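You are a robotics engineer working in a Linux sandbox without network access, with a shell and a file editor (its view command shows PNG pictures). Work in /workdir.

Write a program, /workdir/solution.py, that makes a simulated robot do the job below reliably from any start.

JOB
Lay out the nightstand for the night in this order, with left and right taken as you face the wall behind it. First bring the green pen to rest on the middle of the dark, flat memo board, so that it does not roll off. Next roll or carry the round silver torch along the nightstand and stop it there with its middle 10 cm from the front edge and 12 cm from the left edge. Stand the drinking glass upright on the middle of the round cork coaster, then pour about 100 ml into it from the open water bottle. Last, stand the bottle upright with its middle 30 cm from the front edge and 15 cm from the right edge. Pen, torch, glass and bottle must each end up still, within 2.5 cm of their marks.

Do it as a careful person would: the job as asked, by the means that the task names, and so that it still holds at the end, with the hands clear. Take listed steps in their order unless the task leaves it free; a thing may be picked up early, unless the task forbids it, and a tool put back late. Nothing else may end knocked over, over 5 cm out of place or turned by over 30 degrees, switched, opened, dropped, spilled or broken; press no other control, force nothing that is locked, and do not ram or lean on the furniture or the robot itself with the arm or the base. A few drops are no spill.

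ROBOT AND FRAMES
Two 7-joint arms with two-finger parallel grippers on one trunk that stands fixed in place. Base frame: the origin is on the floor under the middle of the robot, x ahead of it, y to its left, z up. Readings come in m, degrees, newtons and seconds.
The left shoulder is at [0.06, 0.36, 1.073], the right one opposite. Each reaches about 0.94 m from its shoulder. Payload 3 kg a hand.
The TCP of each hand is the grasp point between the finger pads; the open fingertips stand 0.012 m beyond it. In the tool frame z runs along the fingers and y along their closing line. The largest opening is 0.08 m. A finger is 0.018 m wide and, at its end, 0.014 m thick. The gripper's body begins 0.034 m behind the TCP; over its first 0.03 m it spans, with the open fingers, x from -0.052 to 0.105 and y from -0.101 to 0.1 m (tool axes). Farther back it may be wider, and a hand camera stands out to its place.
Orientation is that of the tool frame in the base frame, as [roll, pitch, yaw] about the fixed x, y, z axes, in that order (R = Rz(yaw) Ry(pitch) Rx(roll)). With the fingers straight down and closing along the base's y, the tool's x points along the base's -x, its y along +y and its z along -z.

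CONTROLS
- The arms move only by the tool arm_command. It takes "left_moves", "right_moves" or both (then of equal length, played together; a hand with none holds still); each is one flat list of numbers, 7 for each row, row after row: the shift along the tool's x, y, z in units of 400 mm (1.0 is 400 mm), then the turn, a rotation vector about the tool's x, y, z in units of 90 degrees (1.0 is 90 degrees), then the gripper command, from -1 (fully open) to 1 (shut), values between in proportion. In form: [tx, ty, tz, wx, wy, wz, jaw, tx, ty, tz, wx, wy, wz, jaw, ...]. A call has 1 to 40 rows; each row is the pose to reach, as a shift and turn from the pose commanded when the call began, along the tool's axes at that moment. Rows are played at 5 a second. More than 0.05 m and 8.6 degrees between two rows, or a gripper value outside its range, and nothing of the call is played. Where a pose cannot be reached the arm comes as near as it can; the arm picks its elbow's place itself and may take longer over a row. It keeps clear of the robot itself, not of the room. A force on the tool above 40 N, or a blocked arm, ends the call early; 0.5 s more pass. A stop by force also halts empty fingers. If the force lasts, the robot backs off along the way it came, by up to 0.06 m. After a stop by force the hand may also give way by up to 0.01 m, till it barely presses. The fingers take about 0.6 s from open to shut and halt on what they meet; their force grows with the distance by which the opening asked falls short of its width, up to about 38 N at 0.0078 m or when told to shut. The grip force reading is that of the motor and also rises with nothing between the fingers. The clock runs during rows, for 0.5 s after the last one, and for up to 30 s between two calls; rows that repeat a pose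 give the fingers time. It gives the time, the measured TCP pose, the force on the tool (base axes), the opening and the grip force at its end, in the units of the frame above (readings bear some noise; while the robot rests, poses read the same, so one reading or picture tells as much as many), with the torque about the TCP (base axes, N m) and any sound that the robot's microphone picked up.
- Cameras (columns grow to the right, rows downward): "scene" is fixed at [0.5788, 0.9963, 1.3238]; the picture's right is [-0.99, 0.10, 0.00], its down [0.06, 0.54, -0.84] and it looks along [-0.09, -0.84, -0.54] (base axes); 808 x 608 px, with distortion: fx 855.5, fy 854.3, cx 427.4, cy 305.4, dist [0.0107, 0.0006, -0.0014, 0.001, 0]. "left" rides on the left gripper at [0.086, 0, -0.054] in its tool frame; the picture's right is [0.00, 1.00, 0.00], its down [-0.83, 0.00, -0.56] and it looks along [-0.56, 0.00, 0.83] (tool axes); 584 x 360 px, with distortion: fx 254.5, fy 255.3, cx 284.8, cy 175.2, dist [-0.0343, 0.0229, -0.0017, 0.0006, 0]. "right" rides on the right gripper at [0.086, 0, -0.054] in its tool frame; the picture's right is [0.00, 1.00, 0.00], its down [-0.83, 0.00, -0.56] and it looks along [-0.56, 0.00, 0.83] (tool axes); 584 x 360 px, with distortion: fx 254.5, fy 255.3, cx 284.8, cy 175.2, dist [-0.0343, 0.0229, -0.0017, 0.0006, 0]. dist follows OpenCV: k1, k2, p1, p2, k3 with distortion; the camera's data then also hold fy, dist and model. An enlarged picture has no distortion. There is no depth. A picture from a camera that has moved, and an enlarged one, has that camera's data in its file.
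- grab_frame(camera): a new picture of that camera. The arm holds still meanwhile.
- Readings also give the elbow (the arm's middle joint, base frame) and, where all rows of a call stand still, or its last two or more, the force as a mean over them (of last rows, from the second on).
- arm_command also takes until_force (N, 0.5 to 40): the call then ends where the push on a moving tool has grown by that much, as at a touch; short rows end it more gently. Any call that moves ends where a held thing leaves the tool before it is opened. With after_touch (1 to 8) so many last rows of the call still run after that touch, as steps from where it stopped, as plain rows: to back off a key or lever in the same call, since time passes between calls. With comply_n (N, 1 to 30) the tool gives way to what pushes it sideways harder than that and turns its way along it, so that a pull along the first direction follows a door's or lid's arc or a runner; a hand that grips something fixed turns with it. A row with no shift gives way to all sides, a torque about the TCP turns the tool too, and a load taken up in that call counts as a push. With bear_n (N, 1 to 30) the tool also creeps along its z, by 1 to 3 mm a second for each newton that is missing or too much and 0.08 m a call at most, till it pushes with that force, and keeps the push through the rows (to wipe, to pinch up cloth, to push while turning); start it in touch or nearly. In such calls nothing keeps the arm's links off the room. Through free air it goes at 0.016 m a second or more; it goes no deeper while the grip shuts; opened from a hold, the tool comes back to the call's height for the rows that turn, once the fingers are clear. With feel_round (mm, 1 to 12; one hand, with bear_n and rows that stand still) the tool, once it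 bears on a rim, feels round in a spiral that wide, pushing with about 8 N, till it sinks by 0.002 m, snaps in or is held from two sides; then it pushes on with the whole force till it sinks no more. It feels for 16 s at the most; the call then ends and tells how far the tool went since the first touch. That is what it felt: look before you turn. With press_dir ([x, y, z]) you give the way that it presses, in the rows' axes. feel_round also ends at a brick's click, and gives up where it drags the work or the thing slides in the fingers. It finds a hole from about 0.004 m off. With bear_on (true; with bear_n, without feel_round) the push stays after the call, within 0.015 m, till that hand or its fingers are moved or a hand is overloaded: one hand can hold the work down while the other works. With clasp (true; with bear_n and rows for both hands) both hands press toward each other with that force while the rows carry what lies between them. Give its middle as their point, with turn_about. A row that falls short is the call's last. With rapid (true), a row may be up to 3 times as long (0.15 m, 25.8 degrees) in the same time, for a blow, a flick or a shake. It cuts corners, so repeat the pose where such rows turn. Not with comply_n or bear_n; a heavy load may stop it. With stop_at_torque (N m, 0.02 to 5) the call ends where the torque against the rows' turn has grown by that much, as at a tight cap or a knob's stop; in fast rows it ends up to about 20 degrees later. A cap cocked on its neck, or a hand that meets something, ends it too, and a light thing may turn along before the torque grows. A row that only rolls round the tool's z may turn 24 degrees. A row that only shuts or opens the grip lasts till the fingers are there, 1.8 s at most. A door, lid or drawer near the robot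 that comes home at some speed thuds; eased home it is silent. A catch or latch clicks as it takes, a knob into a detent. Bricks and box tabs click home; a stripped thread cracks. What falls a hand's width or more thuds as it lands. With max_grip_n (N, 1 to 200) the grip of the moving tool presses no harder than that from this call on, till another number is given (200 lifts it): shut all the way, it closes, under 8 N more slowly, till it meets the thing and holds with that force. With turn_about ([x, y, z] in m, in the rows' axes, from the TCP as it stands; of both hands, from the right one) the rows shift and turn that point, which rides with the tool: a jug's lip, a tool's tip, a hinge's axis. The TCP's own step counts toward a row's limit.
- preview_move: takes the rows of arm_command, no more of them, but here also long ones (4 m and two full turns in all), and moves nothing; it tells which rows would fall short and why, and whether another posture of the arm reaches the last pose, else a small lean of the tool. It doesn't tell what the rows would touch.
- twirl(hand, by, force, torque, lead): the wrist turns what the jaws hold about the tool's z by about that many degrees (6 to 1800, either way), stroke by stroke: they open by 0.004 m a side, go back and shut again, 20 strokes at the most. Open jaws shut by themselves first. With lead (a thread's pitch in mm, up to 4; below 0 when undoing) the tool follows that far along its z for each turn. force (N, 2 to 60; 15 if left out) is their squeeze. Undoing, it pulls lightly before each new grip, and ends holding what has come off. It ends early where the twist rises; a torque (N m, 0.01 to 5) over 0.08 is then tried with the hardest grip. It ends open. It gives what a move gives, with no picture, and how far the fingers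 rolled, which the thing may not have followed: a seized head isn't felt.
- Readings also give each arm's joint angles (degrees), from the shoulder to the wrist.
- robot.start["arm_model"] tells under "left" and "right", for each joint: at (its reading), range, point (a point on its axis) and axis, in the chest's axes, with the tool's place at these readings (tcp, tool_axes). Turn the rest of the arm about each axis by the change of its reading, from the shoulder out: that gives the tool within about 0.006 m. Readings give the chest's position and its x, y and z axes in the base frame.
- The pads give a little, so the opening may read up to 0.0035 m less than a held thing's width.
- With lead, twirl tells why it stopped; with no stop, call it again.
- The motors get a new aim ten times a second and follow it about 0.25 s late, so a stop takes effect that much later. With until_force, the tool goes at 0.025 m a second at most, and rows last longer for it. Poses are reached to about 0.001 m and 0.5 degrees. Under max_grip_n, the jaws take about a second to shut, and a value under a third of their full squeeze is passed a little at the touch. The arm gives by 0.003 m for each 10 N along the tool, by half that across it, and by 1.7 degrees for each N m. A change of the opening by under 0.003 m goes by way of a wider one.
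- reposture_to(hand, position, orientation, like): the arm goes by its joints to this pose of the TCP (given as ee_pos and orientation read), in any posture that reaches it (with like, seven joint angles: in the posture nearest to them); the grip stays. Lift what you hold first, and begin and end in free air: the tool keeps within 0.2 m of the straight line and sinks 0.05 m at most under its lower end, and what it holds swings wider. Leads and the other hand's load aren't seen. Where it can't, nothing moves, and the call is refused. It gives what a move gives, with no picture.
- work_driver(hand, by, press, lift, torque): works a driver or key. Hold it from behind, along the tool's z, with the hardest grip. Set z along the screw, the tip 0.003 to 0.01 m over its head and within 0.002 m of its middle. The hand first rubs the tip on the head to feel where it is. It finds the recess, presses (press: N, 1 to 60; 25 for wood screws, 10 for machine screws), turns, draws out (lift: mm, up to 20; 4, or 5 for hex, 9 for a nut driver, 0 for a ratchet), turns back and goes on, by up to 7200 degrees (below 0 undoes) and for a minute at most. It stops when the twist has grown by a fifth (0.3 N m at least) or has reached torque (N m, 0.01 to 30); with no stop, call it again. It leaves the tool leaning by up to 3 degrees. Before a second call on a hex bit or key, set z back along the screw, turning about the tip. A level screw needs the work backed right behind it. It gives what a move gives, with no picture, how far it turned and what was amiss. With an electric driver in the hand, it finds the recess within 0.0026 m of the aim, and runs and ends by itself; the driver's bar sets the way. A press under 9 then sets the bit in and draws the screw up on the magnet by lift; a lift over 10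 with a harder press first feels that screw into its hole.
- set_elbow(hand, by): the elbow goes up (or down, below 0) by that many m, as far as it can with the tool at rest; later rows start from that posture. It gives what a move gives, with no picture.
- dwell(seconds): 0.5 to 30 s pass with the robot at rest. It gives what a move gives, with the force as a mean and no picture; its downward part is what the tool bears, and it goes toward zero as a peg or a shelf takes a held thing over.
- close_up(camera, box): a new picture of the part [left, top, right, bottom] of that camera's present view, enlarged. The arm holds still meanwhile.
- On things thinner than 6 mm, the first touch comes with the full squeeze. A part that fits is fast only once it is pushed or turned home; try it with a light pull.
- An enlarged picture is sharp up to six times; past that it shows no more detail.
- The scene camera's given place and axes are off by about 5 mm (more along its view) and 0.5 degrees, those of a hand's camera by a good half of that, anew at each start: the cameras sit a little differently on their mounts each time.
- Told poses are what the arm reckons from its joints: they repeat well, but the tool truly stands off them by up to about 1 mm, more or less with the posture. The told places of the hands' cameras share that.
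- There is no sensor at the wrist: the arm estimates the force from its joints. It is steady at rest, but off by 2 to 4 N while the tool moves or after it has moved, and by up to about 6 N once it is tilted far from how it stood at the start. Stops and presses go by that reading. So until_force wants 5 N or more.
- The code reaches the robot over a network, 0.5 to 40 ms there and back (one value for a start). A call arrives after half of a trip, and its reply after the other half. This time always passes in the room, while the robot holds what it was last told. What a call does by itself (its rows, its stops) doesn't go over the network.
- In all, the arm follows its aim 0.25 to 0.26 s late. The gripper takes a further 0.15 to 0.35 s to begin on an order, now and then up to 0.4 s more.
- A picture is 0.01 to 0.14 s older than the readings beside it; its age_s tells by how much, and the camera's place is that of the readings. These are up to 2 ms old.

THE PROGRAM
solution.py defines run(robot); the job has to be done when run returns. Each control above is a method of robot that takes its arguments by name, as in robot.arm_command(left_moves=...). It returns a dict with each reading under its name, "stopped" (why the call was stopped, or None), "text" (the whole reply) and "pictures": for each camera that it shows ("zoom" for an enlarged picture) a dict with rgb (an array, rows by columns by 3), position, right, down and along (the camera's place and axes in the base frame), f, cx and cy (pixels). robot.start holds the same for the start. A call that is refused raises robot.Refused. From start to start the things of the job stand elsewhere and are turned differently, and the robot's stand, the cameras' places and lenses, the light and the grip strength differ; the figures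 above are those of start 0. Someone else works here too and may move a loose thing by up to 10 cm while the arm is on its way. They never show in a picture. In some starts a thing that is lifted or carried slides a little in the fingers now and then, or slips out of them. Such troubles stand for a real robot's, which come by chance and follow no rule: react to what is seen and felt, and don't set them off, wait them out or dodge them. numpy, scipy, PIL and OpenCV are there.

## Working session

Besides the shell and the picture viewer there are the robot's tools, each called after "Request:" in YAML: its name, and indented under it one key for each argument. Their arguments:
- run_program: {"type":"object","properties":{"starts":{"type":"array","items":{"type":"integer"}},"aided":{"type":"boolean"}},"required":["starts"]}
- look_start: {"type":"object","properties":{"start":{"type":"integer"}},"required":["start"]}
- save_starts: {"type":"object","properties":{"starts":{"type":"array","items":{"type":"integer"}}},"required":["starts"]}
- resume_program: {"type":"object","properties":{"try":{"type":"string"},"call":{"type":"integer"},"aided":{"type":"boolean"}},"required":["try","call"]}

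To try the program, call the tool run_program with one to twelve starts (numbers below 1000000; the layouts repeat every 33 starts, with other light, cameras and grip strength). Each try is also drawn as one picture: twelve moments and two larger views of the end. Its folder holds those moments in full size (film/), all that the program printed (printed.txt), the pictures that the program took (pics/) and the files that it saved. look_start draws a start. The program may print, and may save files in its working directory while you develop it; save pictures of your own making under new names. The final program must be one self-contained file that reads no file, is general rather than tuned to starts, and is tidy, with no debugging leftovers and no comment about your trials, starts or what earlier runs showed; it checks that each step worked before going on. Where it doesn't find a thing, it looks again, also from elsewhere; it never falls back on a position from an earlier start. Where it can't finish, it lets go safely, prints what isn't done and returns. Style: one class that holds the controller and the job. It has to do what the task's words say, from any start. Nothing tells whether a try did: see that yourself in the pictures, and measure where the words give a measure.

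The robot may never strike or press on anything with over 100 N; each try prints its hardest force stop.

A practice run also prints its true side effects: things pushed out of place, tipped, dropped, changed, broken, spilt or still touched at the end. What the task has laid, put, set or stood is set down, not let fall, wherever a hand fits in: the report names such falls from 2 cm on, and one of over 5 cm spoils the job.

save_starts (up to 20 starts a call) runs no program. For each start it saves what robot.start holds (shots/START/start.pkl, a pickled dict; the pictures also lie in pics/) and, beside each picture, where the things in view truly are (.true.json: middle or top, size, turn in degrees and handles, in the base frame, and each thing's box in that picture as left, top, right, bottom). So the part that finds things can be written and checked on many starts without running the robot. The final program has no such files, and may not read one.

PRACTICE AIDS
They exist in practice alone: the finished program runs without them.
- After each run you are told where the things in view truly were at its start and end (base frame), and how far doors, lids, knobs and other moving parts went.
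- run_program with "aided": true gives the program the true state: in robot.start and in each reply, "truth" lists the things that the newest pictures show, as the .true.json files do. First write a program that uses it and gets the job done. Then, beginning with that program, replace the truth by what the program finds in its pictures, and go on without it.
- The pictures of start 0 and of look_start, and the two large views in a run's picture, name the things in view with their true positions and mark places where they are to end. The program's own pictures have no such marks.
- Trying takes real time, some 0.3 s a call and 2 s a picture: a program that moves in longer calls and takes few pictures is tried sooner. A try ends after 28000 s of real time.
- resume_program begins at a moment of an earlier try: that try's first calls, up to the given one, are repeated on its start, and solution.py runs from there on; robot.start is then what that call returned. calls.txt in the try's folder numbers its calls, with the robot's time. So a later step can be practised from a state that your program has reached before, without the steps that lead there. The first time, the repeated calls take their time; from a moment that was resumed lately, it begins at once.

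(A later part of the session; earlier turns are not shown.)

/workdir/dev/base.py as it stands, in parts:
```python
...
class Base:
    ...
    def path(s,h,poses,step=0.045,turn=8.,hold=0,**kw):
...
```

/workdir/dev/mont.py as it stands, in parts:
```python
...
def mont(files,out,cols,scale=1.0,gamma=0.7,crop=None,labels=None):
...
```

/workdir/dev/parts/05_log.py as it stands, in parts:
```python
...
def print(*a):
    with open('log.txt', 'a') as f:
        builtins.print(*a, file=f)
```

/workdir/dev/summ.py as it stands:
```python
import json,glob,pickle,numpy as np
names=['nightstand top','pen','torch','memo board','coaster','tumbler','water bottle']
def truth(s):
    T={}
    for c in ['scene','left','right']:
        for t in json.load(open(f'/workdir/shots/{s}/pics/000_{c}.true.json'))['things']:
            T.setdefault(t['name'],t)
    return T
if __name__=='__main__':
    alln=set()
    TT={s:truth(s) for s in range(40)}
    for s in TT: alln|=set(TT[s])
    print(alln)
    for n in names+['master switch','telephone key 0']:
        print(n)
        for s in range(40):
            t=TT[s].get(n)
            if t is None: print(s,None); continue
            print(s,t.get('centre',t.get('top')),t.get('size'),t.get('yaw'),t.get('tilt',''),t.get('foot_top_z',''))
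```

```bash
cd /workdir/dev; cat parts/30_ctrl.py parts/41_aided.py parts/45_pour.py parts/50_job.py
```

```text
    # ---------------------------------------------------------------- moving

    def send(self, hand, places, turns, **options):
        """One call of the arm through these tool poses, reckoned from where the tool stands."""
        place, turn = self.measured(hand)
        jaw = np.full(len(places), 1 - 2 * self.opening[hand] / WIDE)
        rows = np.c_[(places - place) @ turn / 0.4, Rotation.from_matrix(turn.T @ turns).as_rotvec() / (np.pi / 2), jaw]
        self.state = self.robot.arm_command(**{hand + '_moves': rows.ravel().tolist()}, **options)
        return self.state['stopped']

    def move(self, hand, waypoints, step=0.038, turn=7.5, **options):
        """Moves through the waypoints; tells whether the last was reached with no stop."""
        waypoints = [self.pose[hand], *np.reshape(waypoints, (-1, 7))]
        waypoints = waypoints[:1] + [b for a, b in zip(waypoints, waypoints[1:]) if np.abs(b - a).max() > 1e-5]
        path = self.sampled(waypoints, step, turn)
        for first in range(1, len(path), 40):
            rows = path[first:first + 40]
            stopped = self.send(hand, rows[:, :3], self.rotation(rows), **options)
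            place, axes = self.measured(hand)
            misses = np.linalg.norm(path[:, :3] - place, axis=1) + 0.1 * np.linalg.norm(self.rotation(path) - axes, axis=(1, 2))
            if stopped or misses[first + len(rows) - 1] > 0.012:
                print('  stop', hand, str(stopped)[:110].replace('the force on the tool changed by as much as was asked', 'TOUCH').split(';')[0], np.round(place - rows[-1, :3], 4), self.state[hand + '_contact_force'])  # DEV
                self.pose[hand] = np.r_[place, path[misses.argmin(), 3:]]
                return False
        self.pose[hand] = path[-1]
        if not options and np.linalg.norm(self.measured(hand)[0] - path[-1, :3]) > 0.0015:
            self.send(hand, path[-1:, :3], self.rotation(path[-1:]))
        return True

    def set_jaws(self, hand, opening, **options):
        self.opening[hand] = opening
        place, turn = self.measured(hand)
        self.send(hand, np.tile(place, (3, 1)), np.tile(turn, (3, 1, 1)), **options)

    def holds(self, hand, kind):
        _, low, high = HOLDS[kind]
        return low <= self.state[hand + '_gripper_width'] <= high

    def camera(self, hand):
        """Where a hand's camera is now, as its picture would tell it."""
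        start, (place, turn) = self.robot.start, self.measured(hand)
        first = start['pictures'][hand]
        change = turn @ Rotation.from_euler('xyz', start[hand + '_orientation'], degrees=True).as_matrix().T
        moved = {key: change @ first[key] for key in ('right', 'down', 'along')}
        return dict(first, **moved, position=place + change @ np.subtract(first['position'], start[hand + '_ee_pos']))

    def watch(self, hand):
        return self.shifted(WATCH[hand], self.origin)

    def travel(self, hand, end, least=SAFE):
        """Moves an empty hand to a pose by a free way, if there is one."""
        options, lengths = self.ways(self.pose[hand], end[None])
        bodies = [(self.tool_spheres(self.opening[hand]), self.obstacles(()))]
        best = self.best_of(hand, options[0], lengths[0], bodies, least=least)[1]
        return best is not None and self.move(hand, options[0, best])

    def withdraw(self, hand):
        """Brings an empty hand back to where it watches from."""
        if not self.travel(hand, self.watch(hand), least=-0.02):
            self.move(hand, self.ways(self.pose[hand], self.watch(hand)[None])[0][0, 2])
        print('  home', hand, np.round(np.degrees(self.joints(hand))).tolist())  # DEV

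    # ---------------------------------------------------------------- seeing (aided stand-in)

    def absorb(self, reply):
        NM = {'pen': 'pen', 'torch': 'torch', 'memo board': 'board', 'coaster': 'coaster', 'tumbler': 'glass', 'water bottle': 'bottle'}
        for t in reply.get('truth') or []:
            p = t.get('centre', t.get('top'))
            if t['name'] == 'nightstand top':
                self.origin = np.array([p[0] - 0.2, p[1] - 0.0014, 0])
            name = NM.get(t['name'])
            if name and not (self.held and self.held[0] == name):
                yaw = {'pen': t['yaw'] + 180, 'torch': t['yaw'] + 180, 'board': t['yaw']}.get(name, 0)
                new = np.array([p[0], p[1], max(t['foot_top_z'][0], TOP), (yaw + 180) % 360 - 180.])
                old = self.things.get(name)
                if old is not None and (np.linalg.norm(new[:3] - old[:3]) > 0.004 or name not in LYING and t.get('tilt')):
                    print('  MOVED', name, np.round(new - old, 3).tolist(), 'tilt', t.get('tilt'))
                self.things[name] = new

    def snap(self, camera, tag, box=None):
        import pickle
        reply = self.robot.grab_frame(camera=camera) if box is None else self.robot.close_up(camera=camera, box=[int(b) for b in box])
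        pic = reply['pictures'][camera if box is None else 'zoom']
        self.count = getattr(self, 'count', 0) + 1
        state = {k: v for k, v in self.state.items() if k not in ('pictures', 'text', 'truth', 'arm_model')}
        pickle.dump(dict(pic=pic, truth=reply.get('truth'), camera=camera, tag=tag, state=state, held=self.held, pose=dict(self.pose),
                         things={k: v.copy() for k, v in self.things.items()}, origin=self.origin, box=box), open(f'p{self.count:03d}_{tag}_{camera}.pkl', 'wb'))
        self.absorb(reply)
        return pic

    def box_round(self, hand, points, margin):
        pic = self.camera(hand)
        d = points - pic['position']
        uv = np.c_[d @ pic['right'], d @ pic['down']] / (d @ pic['along'])[:, None] * pic['f'] + (pic['cx'], pic['cy'])
        low, high = uv.min(0), uv.max(0)
        pad = margin * (high - low).max()
        return [*np.maximum(low - pad, 0), *np.minimum(high + pad, pic['rgb'].shape[1::-1])]

    def find_nightstand(self):
        self.absorb(self.robot.start)
        true, self.origin = self.origin, np.array([0.38, 0.0, 0.0])
        for hand in HANDS:
            self.move(hand, self.watch(hand))
        for hand in HANDS:
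            self.snap(hand, 'first')
        for hand in HANDS:
            self.move(hand, self.watch(hand))

    def survey(self):
        corners = self.origin + np.array([(-0.02, -0.3, TOP), (-0.02, 0.3, TOP), (0.41, -0.28, TOP), (0.3, 0.25, TOP), (0.4, -0.15, 0.73), (0.4, 0.07, 0.73)])
        for hand in HANDS:
            self.snap(hand, 'survey', self.box_round(hand, corners, 0.0))

    def look_closely(self, hand, name):
        self.snap(hand, ('over_' if self.held else 'near_') + name)
        if self.held and name in RESTS_ON.values():
            self.snap(OTHER[hand], 'side_' + name, self.box_round(OTHER[hand], self.things[name][:3] + [(-0.1, -0.1, 0), (0.1, 0.1, 0), (0.1, -0.1, 0), (-0.1, 0.1, 0)], 0.1))

    # ---------------------------------------------------------------- pouring

    def pour_poses(self, heading, skew, tilts):
        """Hand poses that tip the held bottle over the glass; skew is the pour's way from straight ahead."""
        name, grasp = self.held
        tilts, way = np.asarray(tilts, float), heading + 180 + skew
        along = np.interp(tilts, (0, 20, 40, 55, 90), (-0.072, -0.05, -0.025, -0.012, -0.012))
        above = np.interp(tilts, (0, 20, 40, 55, 65, 78, 90), (0.102, 0.102, 0.078, 0.05, 0.037, 0.024, 0.02))
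        lips = self.things['glass'][:3] + self.spun(np.c_[along, 0 * along, PROFILES['glass'][0][-1] + above], way)
        height, radius = (values[-1] for values in PROFILES['bottle'])
        lip = self.spun(self.things[name][:3] - grasp[:3], heading - grasp[3]) + self.spun([radius, 0, height], way)
        upright = np.r_[0, 0, 0, heading, grasp[4:]]
        poses = np.tile(upright, (len(tilts), 1))
        poses[:, 5:] = tilts[:, None] * self.spun([0, 1, 0], 180 + skew)[:2]
        poses[:, :3] = lips - self.rotation(poses) @ (lip @ self.rotation(upright))
        return poses

    def lookout(self):
        """The left hand's pose for seeing the water rise in the glass."""
        glass = self.things['glass']
        back = max(0.04, glass[0] - self.origin[0] - 0.15)
        return np.array([glass[0] - back, glass[1] + 0.29, 0.775, np.degrees(np.arctan2(-0.29, back)), 0, 0, 0])

    def plan_pour(self, hand):
        """The way to beside the glass, and a heading and skew that pour clear of it and in the other hand's sight."""
        ways = np.array(list(product(np.arange(138, 235, 12), (-50, -35, -20, 0, 20, 35, 50, 65, 80))))
        tails = np.array([self.pour_poses(*way, np.arange(0, 87, 8.6)) for way in ways])
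        bodies = self.loaded_bodies(hand)
        gap = np.min([self.clearance(tails, spheres, self.obstacles({'bottle'})).min(1) for spheres, _ in bodies], 0)
        foot, eye = self.things['glass'][:3] + (0, 0, 0.03), self.lookout()[:3] + self.rotation(self.lookout()) @ (0.086, 0, -0.054)
        sight = (eye - foot) / np.linalg.norm(eye - foot)

        def off_sight(points):
            along = np.maximum((points - foot) @ sight, 0.04)
            return np.linalg.norm(points - foot - along[..., None] * sight, axis=-1) - 0.025

        ease, arm = self.trace(hand, self.sampled(np.insert(tails, 0, self.pose[hand], 1), 0.06, 9))
        view = np.minimum(self.clearance(tails[:, -3:], bodies[0][0], [off_sight]).min(1),
                          (off_sight(arm[:, -3:, :, :3]) - arm[:, -3:, :, 3]).min((1, 2)))
        costs = (self.tightness(gap) + self.strain(ease - 3) + ((ways[:, 0] - self.pose[hand][3]) / 60) ** 2
                 + np.interp(view, (-0.02, 0.015), (6, 0)))
        plan = self.plan_carry(hand, tails[:, 0], costs, tails)
        if plan: print('  pour plan', ways[plan[1]].tolist(), 'gap %.3f ease %.0f v%.0f' % (gap[plan[1]], ease[plan[1]], view[plan[1]] * 1000))  # DEV
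        return plan and (plan[0], ways[plan[1]])

    def pour(self, hand):
        plan = self.plan_pour(hand)
        if plan is None or not self.carry(hand, 'body', plan[0]):
            return
        self.travel('left', self.lookout())
        tilting = self.pour_poses(*plan[1], np.arange(0, 87, 8.6))[None]
        if self.best_of(hand, tilting, np.zeros(1), self.loaded_bodies(hand)[:1], least=0)[1] is None:
            print('  pour plan FARLOOK')
            self.withdraw('left')
        self.move(hand, self.pour_poses(*plan[1], np.arange(0, 81, 4)), step=0.015, turn=5)
        self.move(hand, self.pour_poses(*plan[1], np.arange(80, -1, -4)), step=0.015, turn=5)
        self.withdraw('left')
        self.poured = 100

    # ---------------------------------------------------------------- the job

    def miss(self, name):
        return np.linalg.norm((self.things[name][:3] - self.mark(name))[:2])

    def reach(self, name, aim):
        """Brings a hand before a thing, looking again until thing and plan agree."""
        plan = self.plan_fetch(name, HANDS, aim)
        if not plan:
            return None
        hand = plan[0]
        for _ in range(4):
            if not self.move(hand, plan[3]):
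                break
            self.look_closely(hand, name)
            plan = self.plan_fetch(name, [hand], aim)
            if not plan:
                break
            change = np.abs(plan[4][0] - self.pose[hand])
            if change[:3].max() < 0.02 and change[3:].max() < 13:
                return plan
        self.withdraw(hand)
        return None

    def go_in(self, hand, opening, entry):
        """Goes down round a thing with the fingers open; tells whether nothing was in the way."""
        self.move(hand, entry[0])
        self.set_jaws(hand, opening)
        return self.move(hand, entry[1], step=0.015) and self.move(hand, entry[2], step=0.005, until_force=8)

    def take(self, hand, name, kind):
        self.set_jaws(hand, 0, max_grip_n=HOLDS[kind][0])
        print('  grip', name, self.state[hand + '_gripper_width'], self.state[hand + '_grasp_force'])  # DEV
        if self.holds(hand, kind):
            self.held = name, self.pose[hand]
        return self.held is not None

    def let_go(self, hand, opening):
        self.set_jaws(hand, opening)
        self.held = None
        self.move(hand, self.way_in(self.pose[hand])[1::-1], step=0.012)
        self.opening[hand] = WIDE

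    def set_down(self, hand, kind, place):
        """Lowers the held thing until it touches; tells whether it did so about where it should."""
        for _ in range(3):
            self.move(hand, self.shifted(place, (0, 0, -0.004)), step=0.002, until_force=6)
            if self.pose[hand][2] < place[2] + 0.004:
                self.move(hand, self.shifted(self.pose[hand], (0, 0, 0.0015)), max_grip_n=HOLDS[kind][0])
                print('  eased', self.state[hand + '_contact_force'], np.round(self.measured(hand)[0] - place[:3], 4))  # DEV
                return True
        return False

    def carry(self, hand, kind, way):
        return self.move(hand, way[1], step=0.005) and self.move(hand, way[2:], step=0.014, turn=5) and self.holds(hand, kind)

    def deliver(self, hand, grip, purpose):
        """Carries the held thing to its target, looks whether that is still there, and sets it down."""
        name, grasp = self.held
        place = grasp
        for _ in range(4):
            places, costs = self.placings(name, grasp[None], grip, purpose)
            plan = self.plan_carry(hand, places[0], costs[0], self.way_in(places[0])[:, ::-2])
            if plan is None:
                break
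            place = places[0, plan[1]]
            if not self.carry(hand, grip[0], plan[0]):
                break
            mark = self.mark(name)
            self.look_closely(hand, RESTS_ON.get(name, name))
            if np.linalg.norm(self.mark(name) - mark) < 0.004:
                break
        if self.holds(hand, grip[0]):
            self.set_down(hand, grip[0], np.r_[self.pose[hand][:2], place[2], self.pose[hand][3:]])
        self.things[name] = self.foot(hand)

    def handle(self, name, aim):
        """One go at a thing: fetch it, pour from it if that is due, set it down and clear the hand."""
        plan = self.reach(name, aim)
        if not plan:
            return False
        hand, grip, purpose, _, entry = plan
        if self.go_in(hand, grip[1], entry):
            if purpose == 'drag':
                places, costs = self.placings(name, entry[2:], grip, purpose)
                self.move(hand, places[0, costs.argmin()], step=0.004, until_force=10)
            elif self.take(hand, name, grip[0]):
                if (aim, purpose) == ('pour', 'mark'):
                    self.pour(hand)
                self.deliver(hand, grip, purpose)
        self.let_go(hand, grip[1])
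        self.withdraw(hand)
        return True

    def next_step(self):
        for name in ('pen', 'torch', 'glass'):
            if self.miss(name) > 0.012:
                return name
        if self.poured < POUR_ML - 15:
            return 'pour'
        return 'bottle' if self.miss('bottle') > 0.012 else None

    def run(self):
        self.find_nightstand()
        for _ in range(12):
            self.survey()
            step = self.next_step()
            print(f"t={self.state['time_s']:.0f} next: {step}")
            if step is None:
                return
            name, aim = ('bottle', 'pour') if step == 'pour' else (step, 'mark')
            if not self.handle(name, aim):
                others = [other for other in ('torch', 'glass', 'bottle') if other != name and self.miss(other) > 0.012]
                if not others or not self.handle(min(others, key=lambda other: np.linalg.norm(self.things[other][:2] - self.things[name][:2])), 'aside'):
                    return


def run(robot):
    NightstandJob(robot).run()
```

```bash
cd /workdir/dev; cat base.py; cat parts/46_pourtest.py | tail -32; cat unwrap.py mont.py rect.py; cat build.sh buildlog.sh; ls /workdir/runs /workdir/runs/008_start41 | head -120
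```

```text
import numpy as np, time, pickle, os
from scipy.spatial.transform import Rotation as Rot
def rpy(o): return Rot.from_euler('xyz',o,degrees=True).as_matrix()
def tool(az,pitch,roll=0.):
    """fingers point toward azimuth az, 'pitch' deg from straight down; roll 0: camera on the near/lower side"""
    return (Rot.from_euler('z',az,degrees=True)*Rot.from_euler('y',-pitch,degrees=True)*Rot.from_matrix(np.diag([-1.,1,-1]))*Rot.from_euler('z',roll,degrees=True)).as_matrix()
class Base:
    def __init__(s,robot):
        s.r=robot; s.last=robot.start
        s.cmd={h:(np.array(s.last[h+'_ee_pos']),rpy(s.last[h+'_orientation'])) for h in('left','right')}
        s.jaw={'left':-1.,'right':-1.}; s.n=0
    def meas(s,h): return np.array(s.last[h+'_ee_pos']),rpy(s.last[h+'_orientation'])
    def path(s,h,poses,step=0.045,turn=8.,hold=0,**kw):
        pts=[];p0,R0=s.cmd[h]
        for p,R in poses:
            p=np.array(p,float);rv=Rot.from_matrix(R0.T@R).as_rotvec()
            n=max(1,int(np.ceil(max(np.linalg.norm(p-p0)/step,np.degrees(np.linalg.norm(rv))/turn))))
            for k in range(1,n+1): pts.append((p0+(p-p0)*k/n,R0@Rot.from_rotvec(rv*k/n).as_matrix()))
            p0,R0=p,R
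        pts+=[pts[-1]]*hold
        while pts:
            ch,pts=pts[:20],pts[20:]
            p0,R0=s.cmd[h];rows=[]
            for p,R in ch: rows+=list(R0.T@(p-p0)/0.4)+list(Rot.from_matrix(R0.T@R).as_rotvec()/(np.pi/2))+[s.jaw[h]]
            t=time.time()
            s.last=s.r.arm_command(**{h+'_moves':[float(x) for x in rows]},**kw)
            s.cmd[h]=ch[-1]
            p,R=s.meas(h)
            print(h,'t',s.last['time_s'],'rt %.1f'%(time.time()-t),'err',np.round((p-ch[-1][0])*1000,1),np.round(np.degrees(Rot.from_matrix(R@ch[-1][1].T).as_rotvec()),1),'F',s.last[h+'_contact_force'],'w',s.last[h+'_gripper_width'],s.last[h+'_grasp_force'],'q',s.last[h+'_joint angles'],s.last['stopped'],list(s.last.get('pictures',{})))
            if s.last['stopped']:
                print(s.last['text']); s.cmd[h]=s.meas(h); return False
        return True
    def go(s,h,p,R,**kw): return s.path(h,[(p,R)],**kw)
    def grip(s,h,w,n=6,**kw):
        s.jaw[h]=float(np.clip(1-w/0.04,-1,1)); return s.path(h,[s.cmd[h]],hold=n,**kw)
    def save(s,name,pic):
        pickle.dump(pic,open(f'{name}.pkl','wb'))
    def pic(s,cam,name=None):
        t=time.time();r=s.r.grab_frame(camera=cam);p=r['pictures'][cam]; print('pic',cam,'rt %.1f'%(time.time()-t),r.get('time_s'))
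        if name: s.save(name,p)
        return p
    def zoom(s,cam,box,name=None):
        t=time.time();r=s.r.close_up(camera=cam,box=[int(b) for b in box]);p=r['pictures']['zoom']; print('zoom',box,p['rgb'].shape,p['f'],p['cx'],p['cy'],'rt %.1f'%(time.time()-t))
        if name: s.save(name,p)
        return p
def project(pic,P):
    P=np.atleast_2d(P)-pic['position']
    z=P@pic['along'];x=P@pic['right']/z;y=P@pic['down']/z
    d=pic.get('dist')
    if d is not None:
        k1,k2,p1,p2,k3=d;r2=x*x+y*y;g=1+k1*r2+k2*r2*r2+k3*r2**3
        x,y=x*g+2*p1*x*y+p2*(r2+2*x*x),y*g+p1*(r2+2*y*y)+2*p2*x*y
    return np.stack([pic['f']*x+pic['cx'],pic.get('fy',pic['f'])*y+pic['cy']],-1)
def ray(pic,uv):
    import cv2
    uv=np.atleast_2d(np.array(uv,float))
    K=np.array([[pic['f'],0,pic['cx']],[0,pic.get('fy',pic['f']),pic['cy']],[0,0,1]])
    d=pic.get('dist'); d=np.zeros(5) if d is None else np.array(d,float)
    n=cv2.undistortPoints(uv.reshape(-1,1,2),K,d).reshape(-1,2)
    return n[:,:1]*pic['right']+n[:,1:]*pic['down']+pic['along']
def onplane(pic,uv,z):
    d=ray(pic,uv);return pic['position']+d*((z-pic['position'][2])/d[:,2])[:,None]
def boxaround(pic,P,half):
    u=project(pic,P)[0];h,w=pic['rgb'].shape[:2]
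    return [max(0,u[0]-half[0]),max(0,u[1]-half[1]),min(w,u[0]+half[0]),min(h,u[1]+half[1])]
                          (off_sight(arm[:, -3:, :, :3]) - arm[:, -3:, :, 3]).min((1, 2)))
        costs = (self.tightness(gap) + self.strain(ease - 3) + ((ways[:, 0] - self.pose[hand][3]) / 60) ** 2
                 + np.interp(view, (-0.02, 0.015), (6, 0)))
        plan = self.plan_carry(hand, tails[:, 0], costs, tails)
        if plan: print('  pour plan', ways[plan[1]].tolist(), 'gap %.3f ease %.0f v%.0f' % (gap[plan[1]], ease[plan[1]], view[plan[1]] * 1000))  # DEV
        return plan and (plan[0], ways[plan[1]])

    def pour(self, hand):
        plan = self.plan_pour(hand)
        if plan is None or not self.carry(hand, 'body', plan[0]):
            return
        self.snap('right', 'ring')
        self.travel('left', self.lookout())
        tilting = self.pour_poses(*plan[1], np.arange(0, 87, 8.6))[None]
        if self.best_of(hand, tilting, np.zeros(1), self.loaded_bodies(hand)[:1], least=0)[1] is None:
            print('  pour plan FARLOOK')
            self.withdraw('left')
        self.snap('left', 'lookout')
        glass = self.things['glass']
        box = self.box_round('left', self.surface('glass', glass), 0.15)
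        tilt = 0
        for goal in (50, 74, 79, 82.5):
            self.move(hand, self.pour_poses(*plan[1], np.linspace(tilt, goal, 2 + int(goal - tilt) // 4)[1:]), step=0.01, turn=4 if goal < 60 else 1)
            tilt = goal
            if tilt > 50: self.state = self.robot.dwell(seconds=2)
            self.snap('left', f'pour{tilt:.0f}', box)
            if tilt in (50, 79): self.snap('right', f'ring{tilt}')
        self.move(hand, self.pour_poses(*plan[1], np.linspace(tilt, 0, 21)[1:]), step=0.015, turn=5)
        self.snap('left', 'pourend', box)
        self.withdraw('left')
        self.poured = 100

import pickle,glob,numpy as np,cv2
from base import *
def unwrap(pic,c,rad=lambda h:0.032+0.0485*h,half=180,hs=np.arange(-0.005,0.1,0.00025),n=240):
    d=pic['position'][:2]-c[:2];a0=np.arctan2(d[1],d[0])
    a=a0+np.radians(np.linspace(-90,270,n) if half==180 else np.linspace(-half,half,n));r=rad(hs)[:,None]
    P=np.stack(np.broadcast_arrays(c[0]+r*np.cos(a),c[1]+r*np.sin(a),c[2]+hs[:,None]),-1)
    uv=project(pic,P.reshape(-1,3)).reshape(len(hs),n,2).astype(np.float32)
    return cv2.remap(pic['rgb'],uv[...,0],uv[...,1],cv2.INTER_LINEAR),hs
import sys,numpy as np
from PIL import Image,ImageDraw
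def mont(files,out,cols,scale=1.0,gamma=0.7,crop=None,labels=None):
    ims=[]
    for i,f in enumerate(files):
        im=Image.open(f).convert('RGB') if isinstance(f,str) else Image.fromarray(f)
        if crop: im=im.crop(crop)
        if scale!=1: im=im.resize((int(im.width*scale),int(im.height*scale)),Image.LANCZOS)
        a=(255*(np.asarray(im)/255.)**gamma).astype(np.uint8); im=Image.fromarray(a)
        ImageDraw.Draw(im).text((3,3),labels[i] if labels else (f[-32:] if isinstance(f,str) else str(i)),fill=(255,255,0))
        ims.append(im)
    w=max(i.width for i in ims);h=max(i.height for i in ims)
    rows=(len(ims)+cols-1)//cols
    M=Image.new('RGB',(w*cols,h*rows))
    for k,im in enumerate(ims): M.paste(im,((k%cols)*w,(k//cols)*h))
    M.save(out)
import numpy as np,cv2,pickle
from base import *
from PIL import Image,ImageDraw
def plane(pic,o,ex,ey,xr,yr,res,gamma=0.7,grid=0.01):
    xs=np.arange(xr[0],xr[1],res);ys=np.arange(yr[1],yr[0],-res)
    X,Y=np.meshgrid(xs,ys);P=np.array(o)+X[...,None]*np.array(ex)+Y[...,None]*np.array(ey)
    uv=project(pic,P.reshape(-1,3)).reshape(*X.shape,2).astype(np.float32)
    im=cv2.remap(pic['rgb'],uv[...,0],uv[...,1],cv2.INTER_CUBIC)
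    im=(255*(im/255.)**gamma).astype(np.uint8)
    if grid:
        I=Image.fromarray(im);d=ImageDraw.Draw(I,'RGBA')
        for g in np.arange(np.ceil(xr[0]/grid),xr[1]/grid): 
            x=(g*grid-xr[0])/res;d.line([x,0,x,len(ys)],fill=(0,255,255,50));d.text((x+1,12),'%d'%round(g*grid*1000),fill=(255,255,0))
        for g in np.arange(np.ceil(yr[0]/grid),yr[1]/grid):
            y=(yr[1]-g*grid)/res;d.line([0,y,len(xs),y],fill=(0,255,255,50));d.text((1,y-10),'%d'%round(g*grid*1000),fill=(255,255,0))
        im=np.asarray(I)
    return im
def facing(pic,c,xr,yr,res,**k):
    d=np.array([c[0],c[1]])-pic['position'][:2];d/=np.linalg.norm(d)
    return plane(pic,[c[0],c[1],0.55],[d[1],-d[0],0],[0,0,1],xr,yr,res,**k)
#!/bin/sh
# usage: build.sh out [see-part] [pour-part]
cd /workdir/dev/parts
cat 00_head.py 10_geom.py 20_plan.py 30_ctrl.py ${2:-40_see.py} ${3:-45_pour.py} 50_job.py > $1
#!/bin/sh
/workdir/dev/build.sh /workdir/solution.py "$@"
cat /workdir/dev/parts/05_log.py >> /workdir/solution.py
/workdir/runs:
003_start2
004_start2
005_start8
006_start26
007_start10
008_start41
008_start51
008_start57
008_start64

/workdir/runs/008_start41:
calls.txt
film
film.png
log.txt
p001_first_left.pkl
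p002_first_right.pkl
p003_survey_left.pkl
p004_survey_right.pkl
p005_near_pen_left.pkl
p006_over_board_left.pkl
p007_side_board_right.pkl
p008_survey_left.pkl
p009_survey_right.pkl
p010_near_torch_right.pkl
p011_over_torch_right.pkl
p012_survey_left.pkl
p013_survey_right.pkl
p014_near_glass_right.pkl
p015_over_coaster_right.pkl
p016_side_coaster_left.pkl
p017_survey_left.pkl
p018_survey_right.pkl
p019_near_bottle_right.pkl
p020_ring_right.pkl
p021_lookout_left.pkl
p022_pour50_left.pkl
p023_ring50_right.pkl
p024_pour74_left.pkl
p025_pour79_left.pkl
p026_ring79_right.pkl
p027_pour82_left.pkl
p028_pourend_left.pkl
p029_over_bottle_right.pkl
p030_survey_left.pkl
p031_survey_right.pkl
pics
printed.txt
solution.py
```

```bash
cd /workdir/dev; cat fake.py dbg.py dry.sh digest.py; du -sh /workdir/runs /workdir/shots; df -h /workdir | tail -1; python -c "import cv2, scipy, numpy; print(cv2.__version__, scipy.__version__, numpy.__version__)"
```

```text
import numpy as np,pickle,sys,time,importlib
from scipy.spatial.transform import Rotation as Rot
from kin import Chain
from summ import truth
NM={'pen':'pen','torch':'torch','memo board':'board','coaster':'coaster','tumbler':'glass','water bottle':'bottle'}
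def world_of(T):
    n=T['nightstand top'];c=n.get('centre',n.get('top'));o=np.array([c[0]-0.2,c[1]-0.0014,0])
    th={}
    for k,v in NM.items():
        if k in T:
            t=T[k];p=t.get('centre',t.get('top'))
            th[v]=np.array([p[0],p[1],max(t['foot_top_z'][0],0.55),(t['yaw']+(360 if v in('pen','torch') else 180))%360-180 if v in('pen','torch','board') else 0.])
    return o,th
class Fake:
    class Refused(Exception): pass
    def __init__(s,n,jig=None):
        s.start=pickle.load(open(f'/workdir/shots/{n}/start.pkl','rb'))
        s.ch={h:Chain(s.start['arm_model'][h],np.array(s.start['chest position'])) for h in('left','right')}
        s.q={h:np.radians(s.start[h+'_joint angles'])[None] for h in s.ch}
        s.cmd={h:(np.array(s.start[h+'_ee_pos']),Rot.from_euler('xyz',s.start[h+'_orientation'],degrees=True).as_matrix()) for h in s.ch}
        s.w={h:0.08 for h in s.ch}; s.o,s.th=world_of(truth(n)); s.held=None; s.t=0; s.minease=99; s.calls=0
    def world(s): return s.o.copy(),{k:v.copy() for k,v in s.th.items()}
    def reply(s,stopped=None):
        r={'stopped':stopped,'time_s':s.t}
        for h in s.ch:
            p,R,_,_=s.ch[h].fk(s.q[h])
            r.update({h+'_ee_pos':p[0].tolist(),h+'_orientation':Rot.from_matrix(R[0]).as_euler('xyz',degrees=True).tolist(),h+'_joint angles':np.degrees(s.q[h][0]).tolist(),h+'_gripper_width':s.w[h],h+'_grasp_force':0,h+'_contact_force':0})
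        return r
    def arm_command(s,left_moves=None,right_moves=None,**kw):
        h='left' if left_moves else 'right'; rows=np.reshape(left_moves or right_moves,(-1,7)); assert len(rows)<=40
        d=np.diff(np.r_[np.zeros((1,7)),rows],axis=0); assert np.linalg.norm(d[:,:3],axis=1).max()*0.4<0.05,'row too long'
        Rs=Rot.from_rotvec(np.r_[np.zeros((1,3)),rows[:,3:6]]*np.pi/2); assert np.degrees((Rs[:-1].inv()*Rs[1:]).magnitude()).max()<8.6,'turn too big'
        p0,R0=s.cmd[h]; s.t+=0.5; s.calls+=1; stopped=None
        for row in rows:
            p=p0+R0@row[:3]*0.4; R=R0@Rot.from_rotvec(row[3:6]*np.pi/2).as_matrix(); s.t+=0.2
            pp,RR=s.cmd[h]
            s.q[h]=s.ch[h].step(s.q[h],p[None],R[None]); s.cmd[h]=(p,R)
            s.minease=min(s.minease,np.degrees(np.minimum(s.q[h][0]-s.ch[h].lim[:,0],s.ch[h].lim[:,1]-s.q[h][0]).min()))
            w=(1-row[6])*0.04
            if s.held and s.held[0]==h:
                if w>0: s.th[s.held[1]][2]=s.support(s.th[s.held[1]]); s.held=None; s.w[h]=w; continue
                _,n,rel,ax=s.held; a=R@ax; s.th[n]=np.r_[p+R@rel,np.degrees(np.arctan2(a[1],a[0]))]
                if 'until_force' in kw and s.th[n][2]<=s.support(s.th[n]): stopped='force'; break
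            elif w<=0:
                n=min(('pen','torch','glass','bottle'),key=lambda n:np.linalg.norm(s.th[n][:3]+[0,0,{'glass':0.08,'bottle':0.13}.get(n,0.01)]-p))
                y=np.radians(s.th[n][3]); s.held=(h,n,R.T@(s.th[n][:3]-p),R.T@[np.cos(y),np.sin(y),0])
                s.w[h]={'pen':0.009,'torch':0.03,'glass':0.003,'bottle':0.055 if p[2]<0.68 else 0.028}[n]
            else:
                s.w[h]=w
                if (abs(w-0.044)<1e-4 or abs(w-0.033)<1e-4) and p[2]<0.575 and pp[2]<0.575: s.th['pen'][:2]+=(p-pp)[:2]*0.9
        return s.reply(stopped)
    def support(s,t):
        if np.linalg.norm(t[:2]-s.th['coaster'][:2])<0.05: return 0.556
        if np.linalg.norm(t[:2]-s.th['board'][:2])<0.055: return 0.557
        return 0.55
if __name__=='__main__':
    J=importlib.import_module('job_dry')
    for n in map(int,sys.argv[1:]):
        t=time.process_time(); f=Fake(n); j=J.NightstandJob(f); print('=== start',n); j.run()
        print('  END',n,j.next_step(),'sim %.0f cpu %.0f calls %d minease %.0f'%(f.t,time.process_time()-t,f.calls,f.minease))
import sys,numpy as np
from fake import *
import job_dry as J
def setup(n):
    f=Fake(n); j=J.NightstandJob(f); j.survey()
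    for h in J.HANDS: j.move(h,J.WATCH[h] if not hasattr(j,'watch') else j.watch(h))
    return f,j
def why(j,hand,name,grip,top=4):
    g,c=j.grasps(hand,name,grip); tool=j.tool_spheres(grip[1]); e=j.sampled(j.way_in(g),0.03,10); ob=j.obstacles({name})
    gaps=np.array([j.clearance(e,tool,[o]).min(1) for o in ob]); m=gaps.min(0)
    for k in np.argsort(-m+c*1e-4)[:top]: print(hand,grip,np.round(g[k]-np.r_[j.things[name][:3],0,0,0,0],3).tolist(),'gap %.4f'%m[k],'by',[(i,round(gaps[i,k],3)) for i in np.argsort(gaps[:,k])[:2]])
cd /workdir/dev; ./build.sh /workdir/dev/job_dry.py 40_see.py ${POUR:-45_pour.py}; export OMP_NUM_THREADS=1 OPENBLAS_NUM_THREADS=1
a=(); b=(); i=0; for n in "$@"; do if [ $((i%2)) = 0 ]; then a+=($n); else b+=($n); fi; i=$((i+1)); done
python3 fake.py ${a[@]} > d1.txt 2>&1 & python3 fake.py ${b[@]} > d2.txt 2>&1; wait
cat d1.txt d2.txt | python3 digest.py | sort -n
import sys,re
out='';last=None
for l in sys.stdin:
    l=l.strip()
    if l.startswith('==='): out='%2s'%l.split()[-1]; last=None
    elif l.startswith('plan'):
        m=re.match(r"plan (\w+): (\(.*\)) cost ([\d.]+) pose (.*)",l); p=eval(m[4]); h,g,pu=eval(m[2])
        last=f" | {m[1][:3]} {h[0].upper()} {g[0] if m[1]=='bottle' else ''}{'n' if g[1] in(0.018,0.042) else ''}{' '+pu if pu!='mark' else ''} {m[3]} h{p[3]:.0f} p{p[4]:.0f}"
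    elif l.startswith(('grip','home')) and last: out+=last; last=None
    elif l.startswith('carry'):
        m=re.match(r"carry \w+: cost ([\d.]+) rise ([\d.]+)",l); out+=f" c{float(m[1]):.0f}"+(f"^{float(m[2])*1000:.0f}" if m[2]!='0.011' else '')
    elif l.startswith('pour plan'): out+=' P'+re.sub(r'np.int64|[() ]','',l[9:]).replace('gap0.0','g').replace('ease','e')
    elif l.startswith('END'): print(re.sub(' +',' ',out)[:330],'>',' '.join(l.split()[2:7]))
    elif 'Error' in l or 'File' in l: print(l)
256M	/workdir/runs
153M	/workdir/shots
/dev/vda        252G  1.8G   80G   3% /
4.12.0 1.16.1 2.3.5
```

```bash
cd /workdir/dev; cat > data.py <<'E'
import pickle,glob,numpy as np
NM={'pen':'pen','torch':'torch','memo board':'board','coaster':'coaster','tumbler':'glass','water bottle':'bottle'}
def load(f): return pickle.load(open(f,'rb'))
def true_things(T):
    th={};o=None
    for t in T or []:
        p=t.get('centre',t.get('top'))
        if t['name']=='nightstand top': o=np.array([p[0]-0.2,p[1]-0.0014,0])
        n=NM.get(t['name'])
        if n:
            yaw={'pen':t['yaw']+180,'torch':t['yaw']+180,'board':t['yaw']}.get(n,0)
            th[n]=np.array([p[0],p[1],max(t['foot_top_z'][0],0.55),(yaw+180)%360-180.])
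    return o,th
E
python - <<'E'
import sys; sys.path.insert(0,'/workdir/dev')
from data import *; from mont import mont
fs=sorted(glob.glob('/workdir/runs/008_start*/p00[34]*'))
ims=[load(f) for f in fs]
for d,f in zip(ims,fs): print(f[-36:],d['box'] and np.round(d['box']),round(d['pic']['f']),d['pic']['rgb'].shape,[k for k in d['pic']])
mont([d['pic']['rgb'] for d in ims[:4]],'/workdir/dev/m1.png',2,1.6,gamma=1.0,labels=[f[-36:] for f in fs])
print(ims[0]['truth'])
E
```

```text
uns/008_start41/p003_survey_left.pkl [106.   0. 373. 248.] 366 (359, 584, 3) ['position', 'right', 'down', 'along', 'f', 'cx', 'cy', 'age_s', 'rgb']
ns/008_start41/p004_survey_right.pkl [174.   0. 450. 255.] 356 (359, 584, 3) ['position', 'right', 'down', 'along', 'f', 'cx', 'cy', 'age_s', 'rgb']
uns/008_start51/p003_survey_left.pkl [106.   0. 372. 249.] 364 (359, 584, 3) ['position', 'right', 'down', 'along', 'f', 'cx', 'cy', 'age_s', 'rgb']
ns/008_start51/p004_survey_right.pkl [174.   0. 451. 254.] 357 (359, 584, 3) ['position', 'right', 'down', 'along', 'f', 'cx', 'cy', 'age_s', 'rgb']
uns/008_start57/p003_survey_left.pkl [107.   0. 374. 249.] 366 (359, 584, 3) ['position', 'right', 'down', 'along', 'f', 'cx', 'cy', 'age_s', 'rgb']
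ns/008_start57/p004_survey_right.pkl [173.   0. 448. 255.] 357 (359, 584, 3) ['position', 'right', 'down', 'along', 'f', 'cx', 'cy', 'age_s', 'rgb']
uns/008_start64/p003_survey_left.pkl [106.   0. 373. 247.] 368 (359, 584, 3) ['position', 'right', 'down', 'along', 'f', 'cx', 'cy', 'age_s', 'rgb']
ns/008_start64/p004_survey_right.pkl [172.   0. 450. 253.] 359 (359, 584, 3) ['position', 'right', 'down', 'along', 'f', 'cx', 'cy', 'age_s', 'rgb']
[{'name': 'pen', 'centre': [0.428, 0.009, 0.555], 'size': [0.142, 0.012, 0.01], 'yaw': -90.0, 'tilt': 0, 'foot_top_z': [0.55, 0.56]}, {'name': 'memo board', 'centre': [0.54, -0.15, 0.554], 'size': [0.11, 0.172, 0.008], 'yaw': 0.0, 'tilt': 0, 'foot_top_z': [0.55, 0.557]}, {'name': 'torch', 'centre': [0.449, -0.174, 0.572], 'size': [0.167, 0.044, 0.044], 'yaw': -90.0, 'tilt': 0, 'foot_top_z': [0.55, 0.594], 'handles': [[0.448, -0.151, 0.568]]}, {'name': 'nightstand top', 'top': [0.59, 0.026, 0.55], 'size': [0.53, 0.36], 'yaw': -90.0}, {'name': 'tumbler', 'centre': [0.758, -0.089, 0.596], 'size': [0.08, 0.078, 0.092], 'yaw': 27.0, 'tilt': 0, 'foot_top_z': [0.55, 0.642]}, {'name': 'coaster', 'centre': [0.59, 0.01, 0.553], 'size': [0.1, 0.1, 0.006], 'yaw': -90.0, 'tilt': 0, 'foot_top_z': [0.55, 0.556]}, {'name': 'water bottle', 'centre': [0.741, 0.019, 0.637], 'size': [0.056, 0.056, 0.175], 'yaw': -8.0, 'tilt': 0, 'foot_top_z': [0.55, 0.725]}, {'name': 'do-not-disturb switch', 'centre': [0.792, 0.196, 0.823], 'handles': [[0.788, 0.196, 0.801], [0.791, 0.196, 0.845]], 'moves': 'turns', 'axis': [0.0, -1.0, 0.0], 'pivot': [0.792, 0.196, 0.823], 'now': -3.5, 'shut_open': [-4.0, 4.0]}, {'name': 'make-up-room switch', 'centre': [0.792, 0.162, 0.823], 'handles': [[0.788, 0.162, 0.801], [0.791, 0.162, 0.845]], 'moves': 'turns', 'axis': [0.0, -1.0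, 0.0], 'pivot': [0.792, 0.162, 0.823], 'now': -3.5, 'shut_open': [-4.0, 4.0]}, {'name': 'left lamp switch', 'centre': [0.792, 0.11, 0.823], 'handles': [[0.788, 0.11, 0.801], [0.791, 0.11, 0.845]], 'moves': 'turns', 'axis': [0.0, -1.0, 0.0], 'pivot': [0.792, 0.11, 0.823], 'now': -3.5, 'shut_open': [-4.0, 4.0]}, {'name': 'right lamp switch', 'centre': [0.792, 0.076, 0.823], 'handles': [[0.788, 0.076, 0.801], [0.791, 0.076, 0.845]], 'moves': 'turns', 'axis': [0.0, -1.0, 0.0], 'pivot': [0.792, 0.076, 0.823], 'now': -3.5, 'shut_open': [-4.0, 4.0]}, {'name': 'tote bag', 'centre': [0.485, -0.588, 0.724], 'corners': [[0.591, -0.408, 0.568], [0.218, -0.518, 0.785], [0.221, -0.648, 0.805], [0.575, -0.778, 0.568]], 'top_z': 1.078}, {'name': 'master switch', 'centre': [0.792, 0.007, 0.823], 'handles': [[0.791, 0.007, 0.801], [0.788, 0.007, 0.845]], 'moves': 'turns', 'axis': [0.0, -1.0, 0.0], 'pivot': [0.792, 0.007, 0.823], 'now': 3.5, 'shut_open': [-4.0, 4.0]}, {'name': 'left pillow', 'centre': [0.684, 0.608, 0.721], 'corners': [[0.772, 0.297, 0.755], [0.739, 0.918, 0.85], [0.58, 0.951, 0.592], [0.63, 0.304, 0.586]], 'top_z': 0.928}]
```

View /workdir/dev/m1.png

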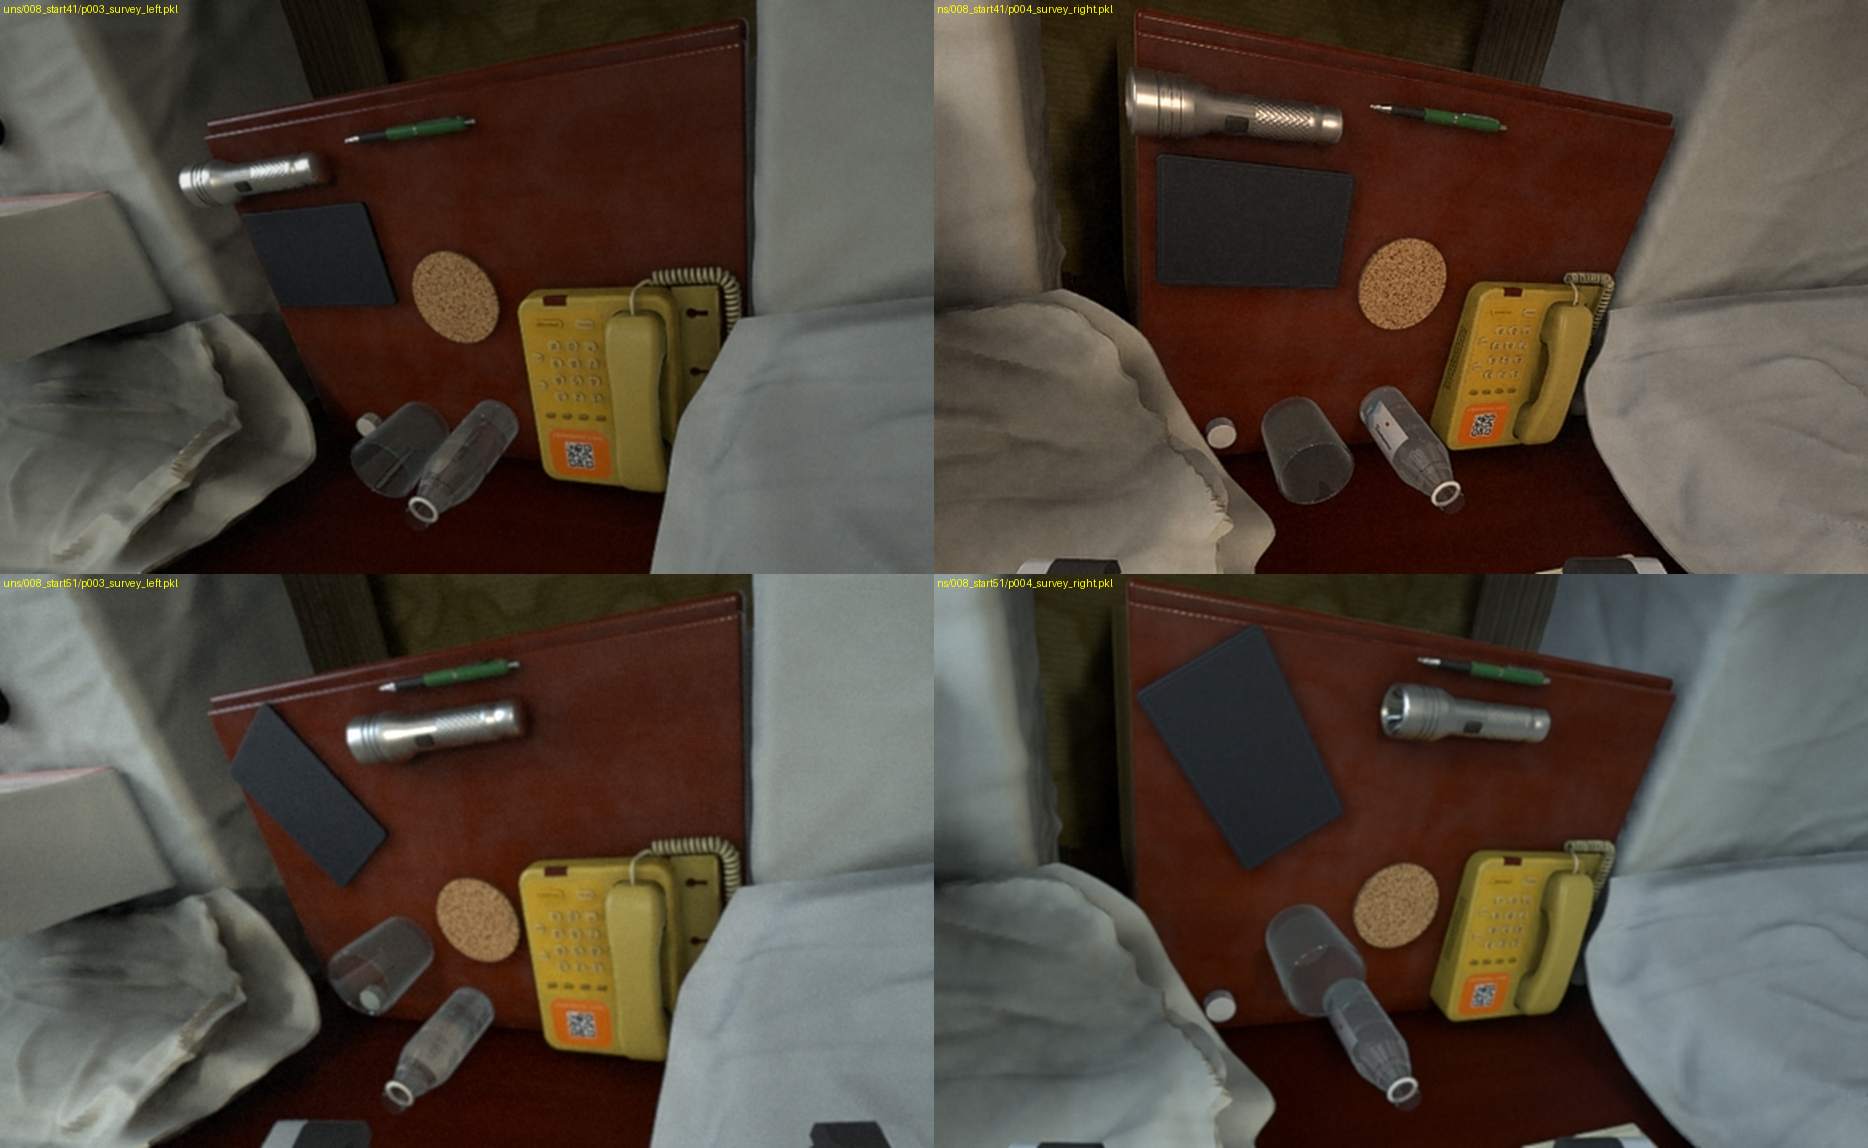

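```bash
cd /workdir/dev; python - <<'E'
from data import *; from mont import mont
fs=sorted(glob.glob('/workdir/runs/008_start41/p*near*'))+sorted(glob.glob('/workdir/runs/008_start41/p*over*'))+sorted(glob.glob('/workdir/runs/008_start51/p*near*'))
ims=[load(f) for f in fs]
mont([d['pic']['rgb'] for d in ims],'/workdir/dev/m1.png',3,1.1,gamma=0.8,labels=[f[-36:] for f in fs])
E
```

```text
(no output)
```

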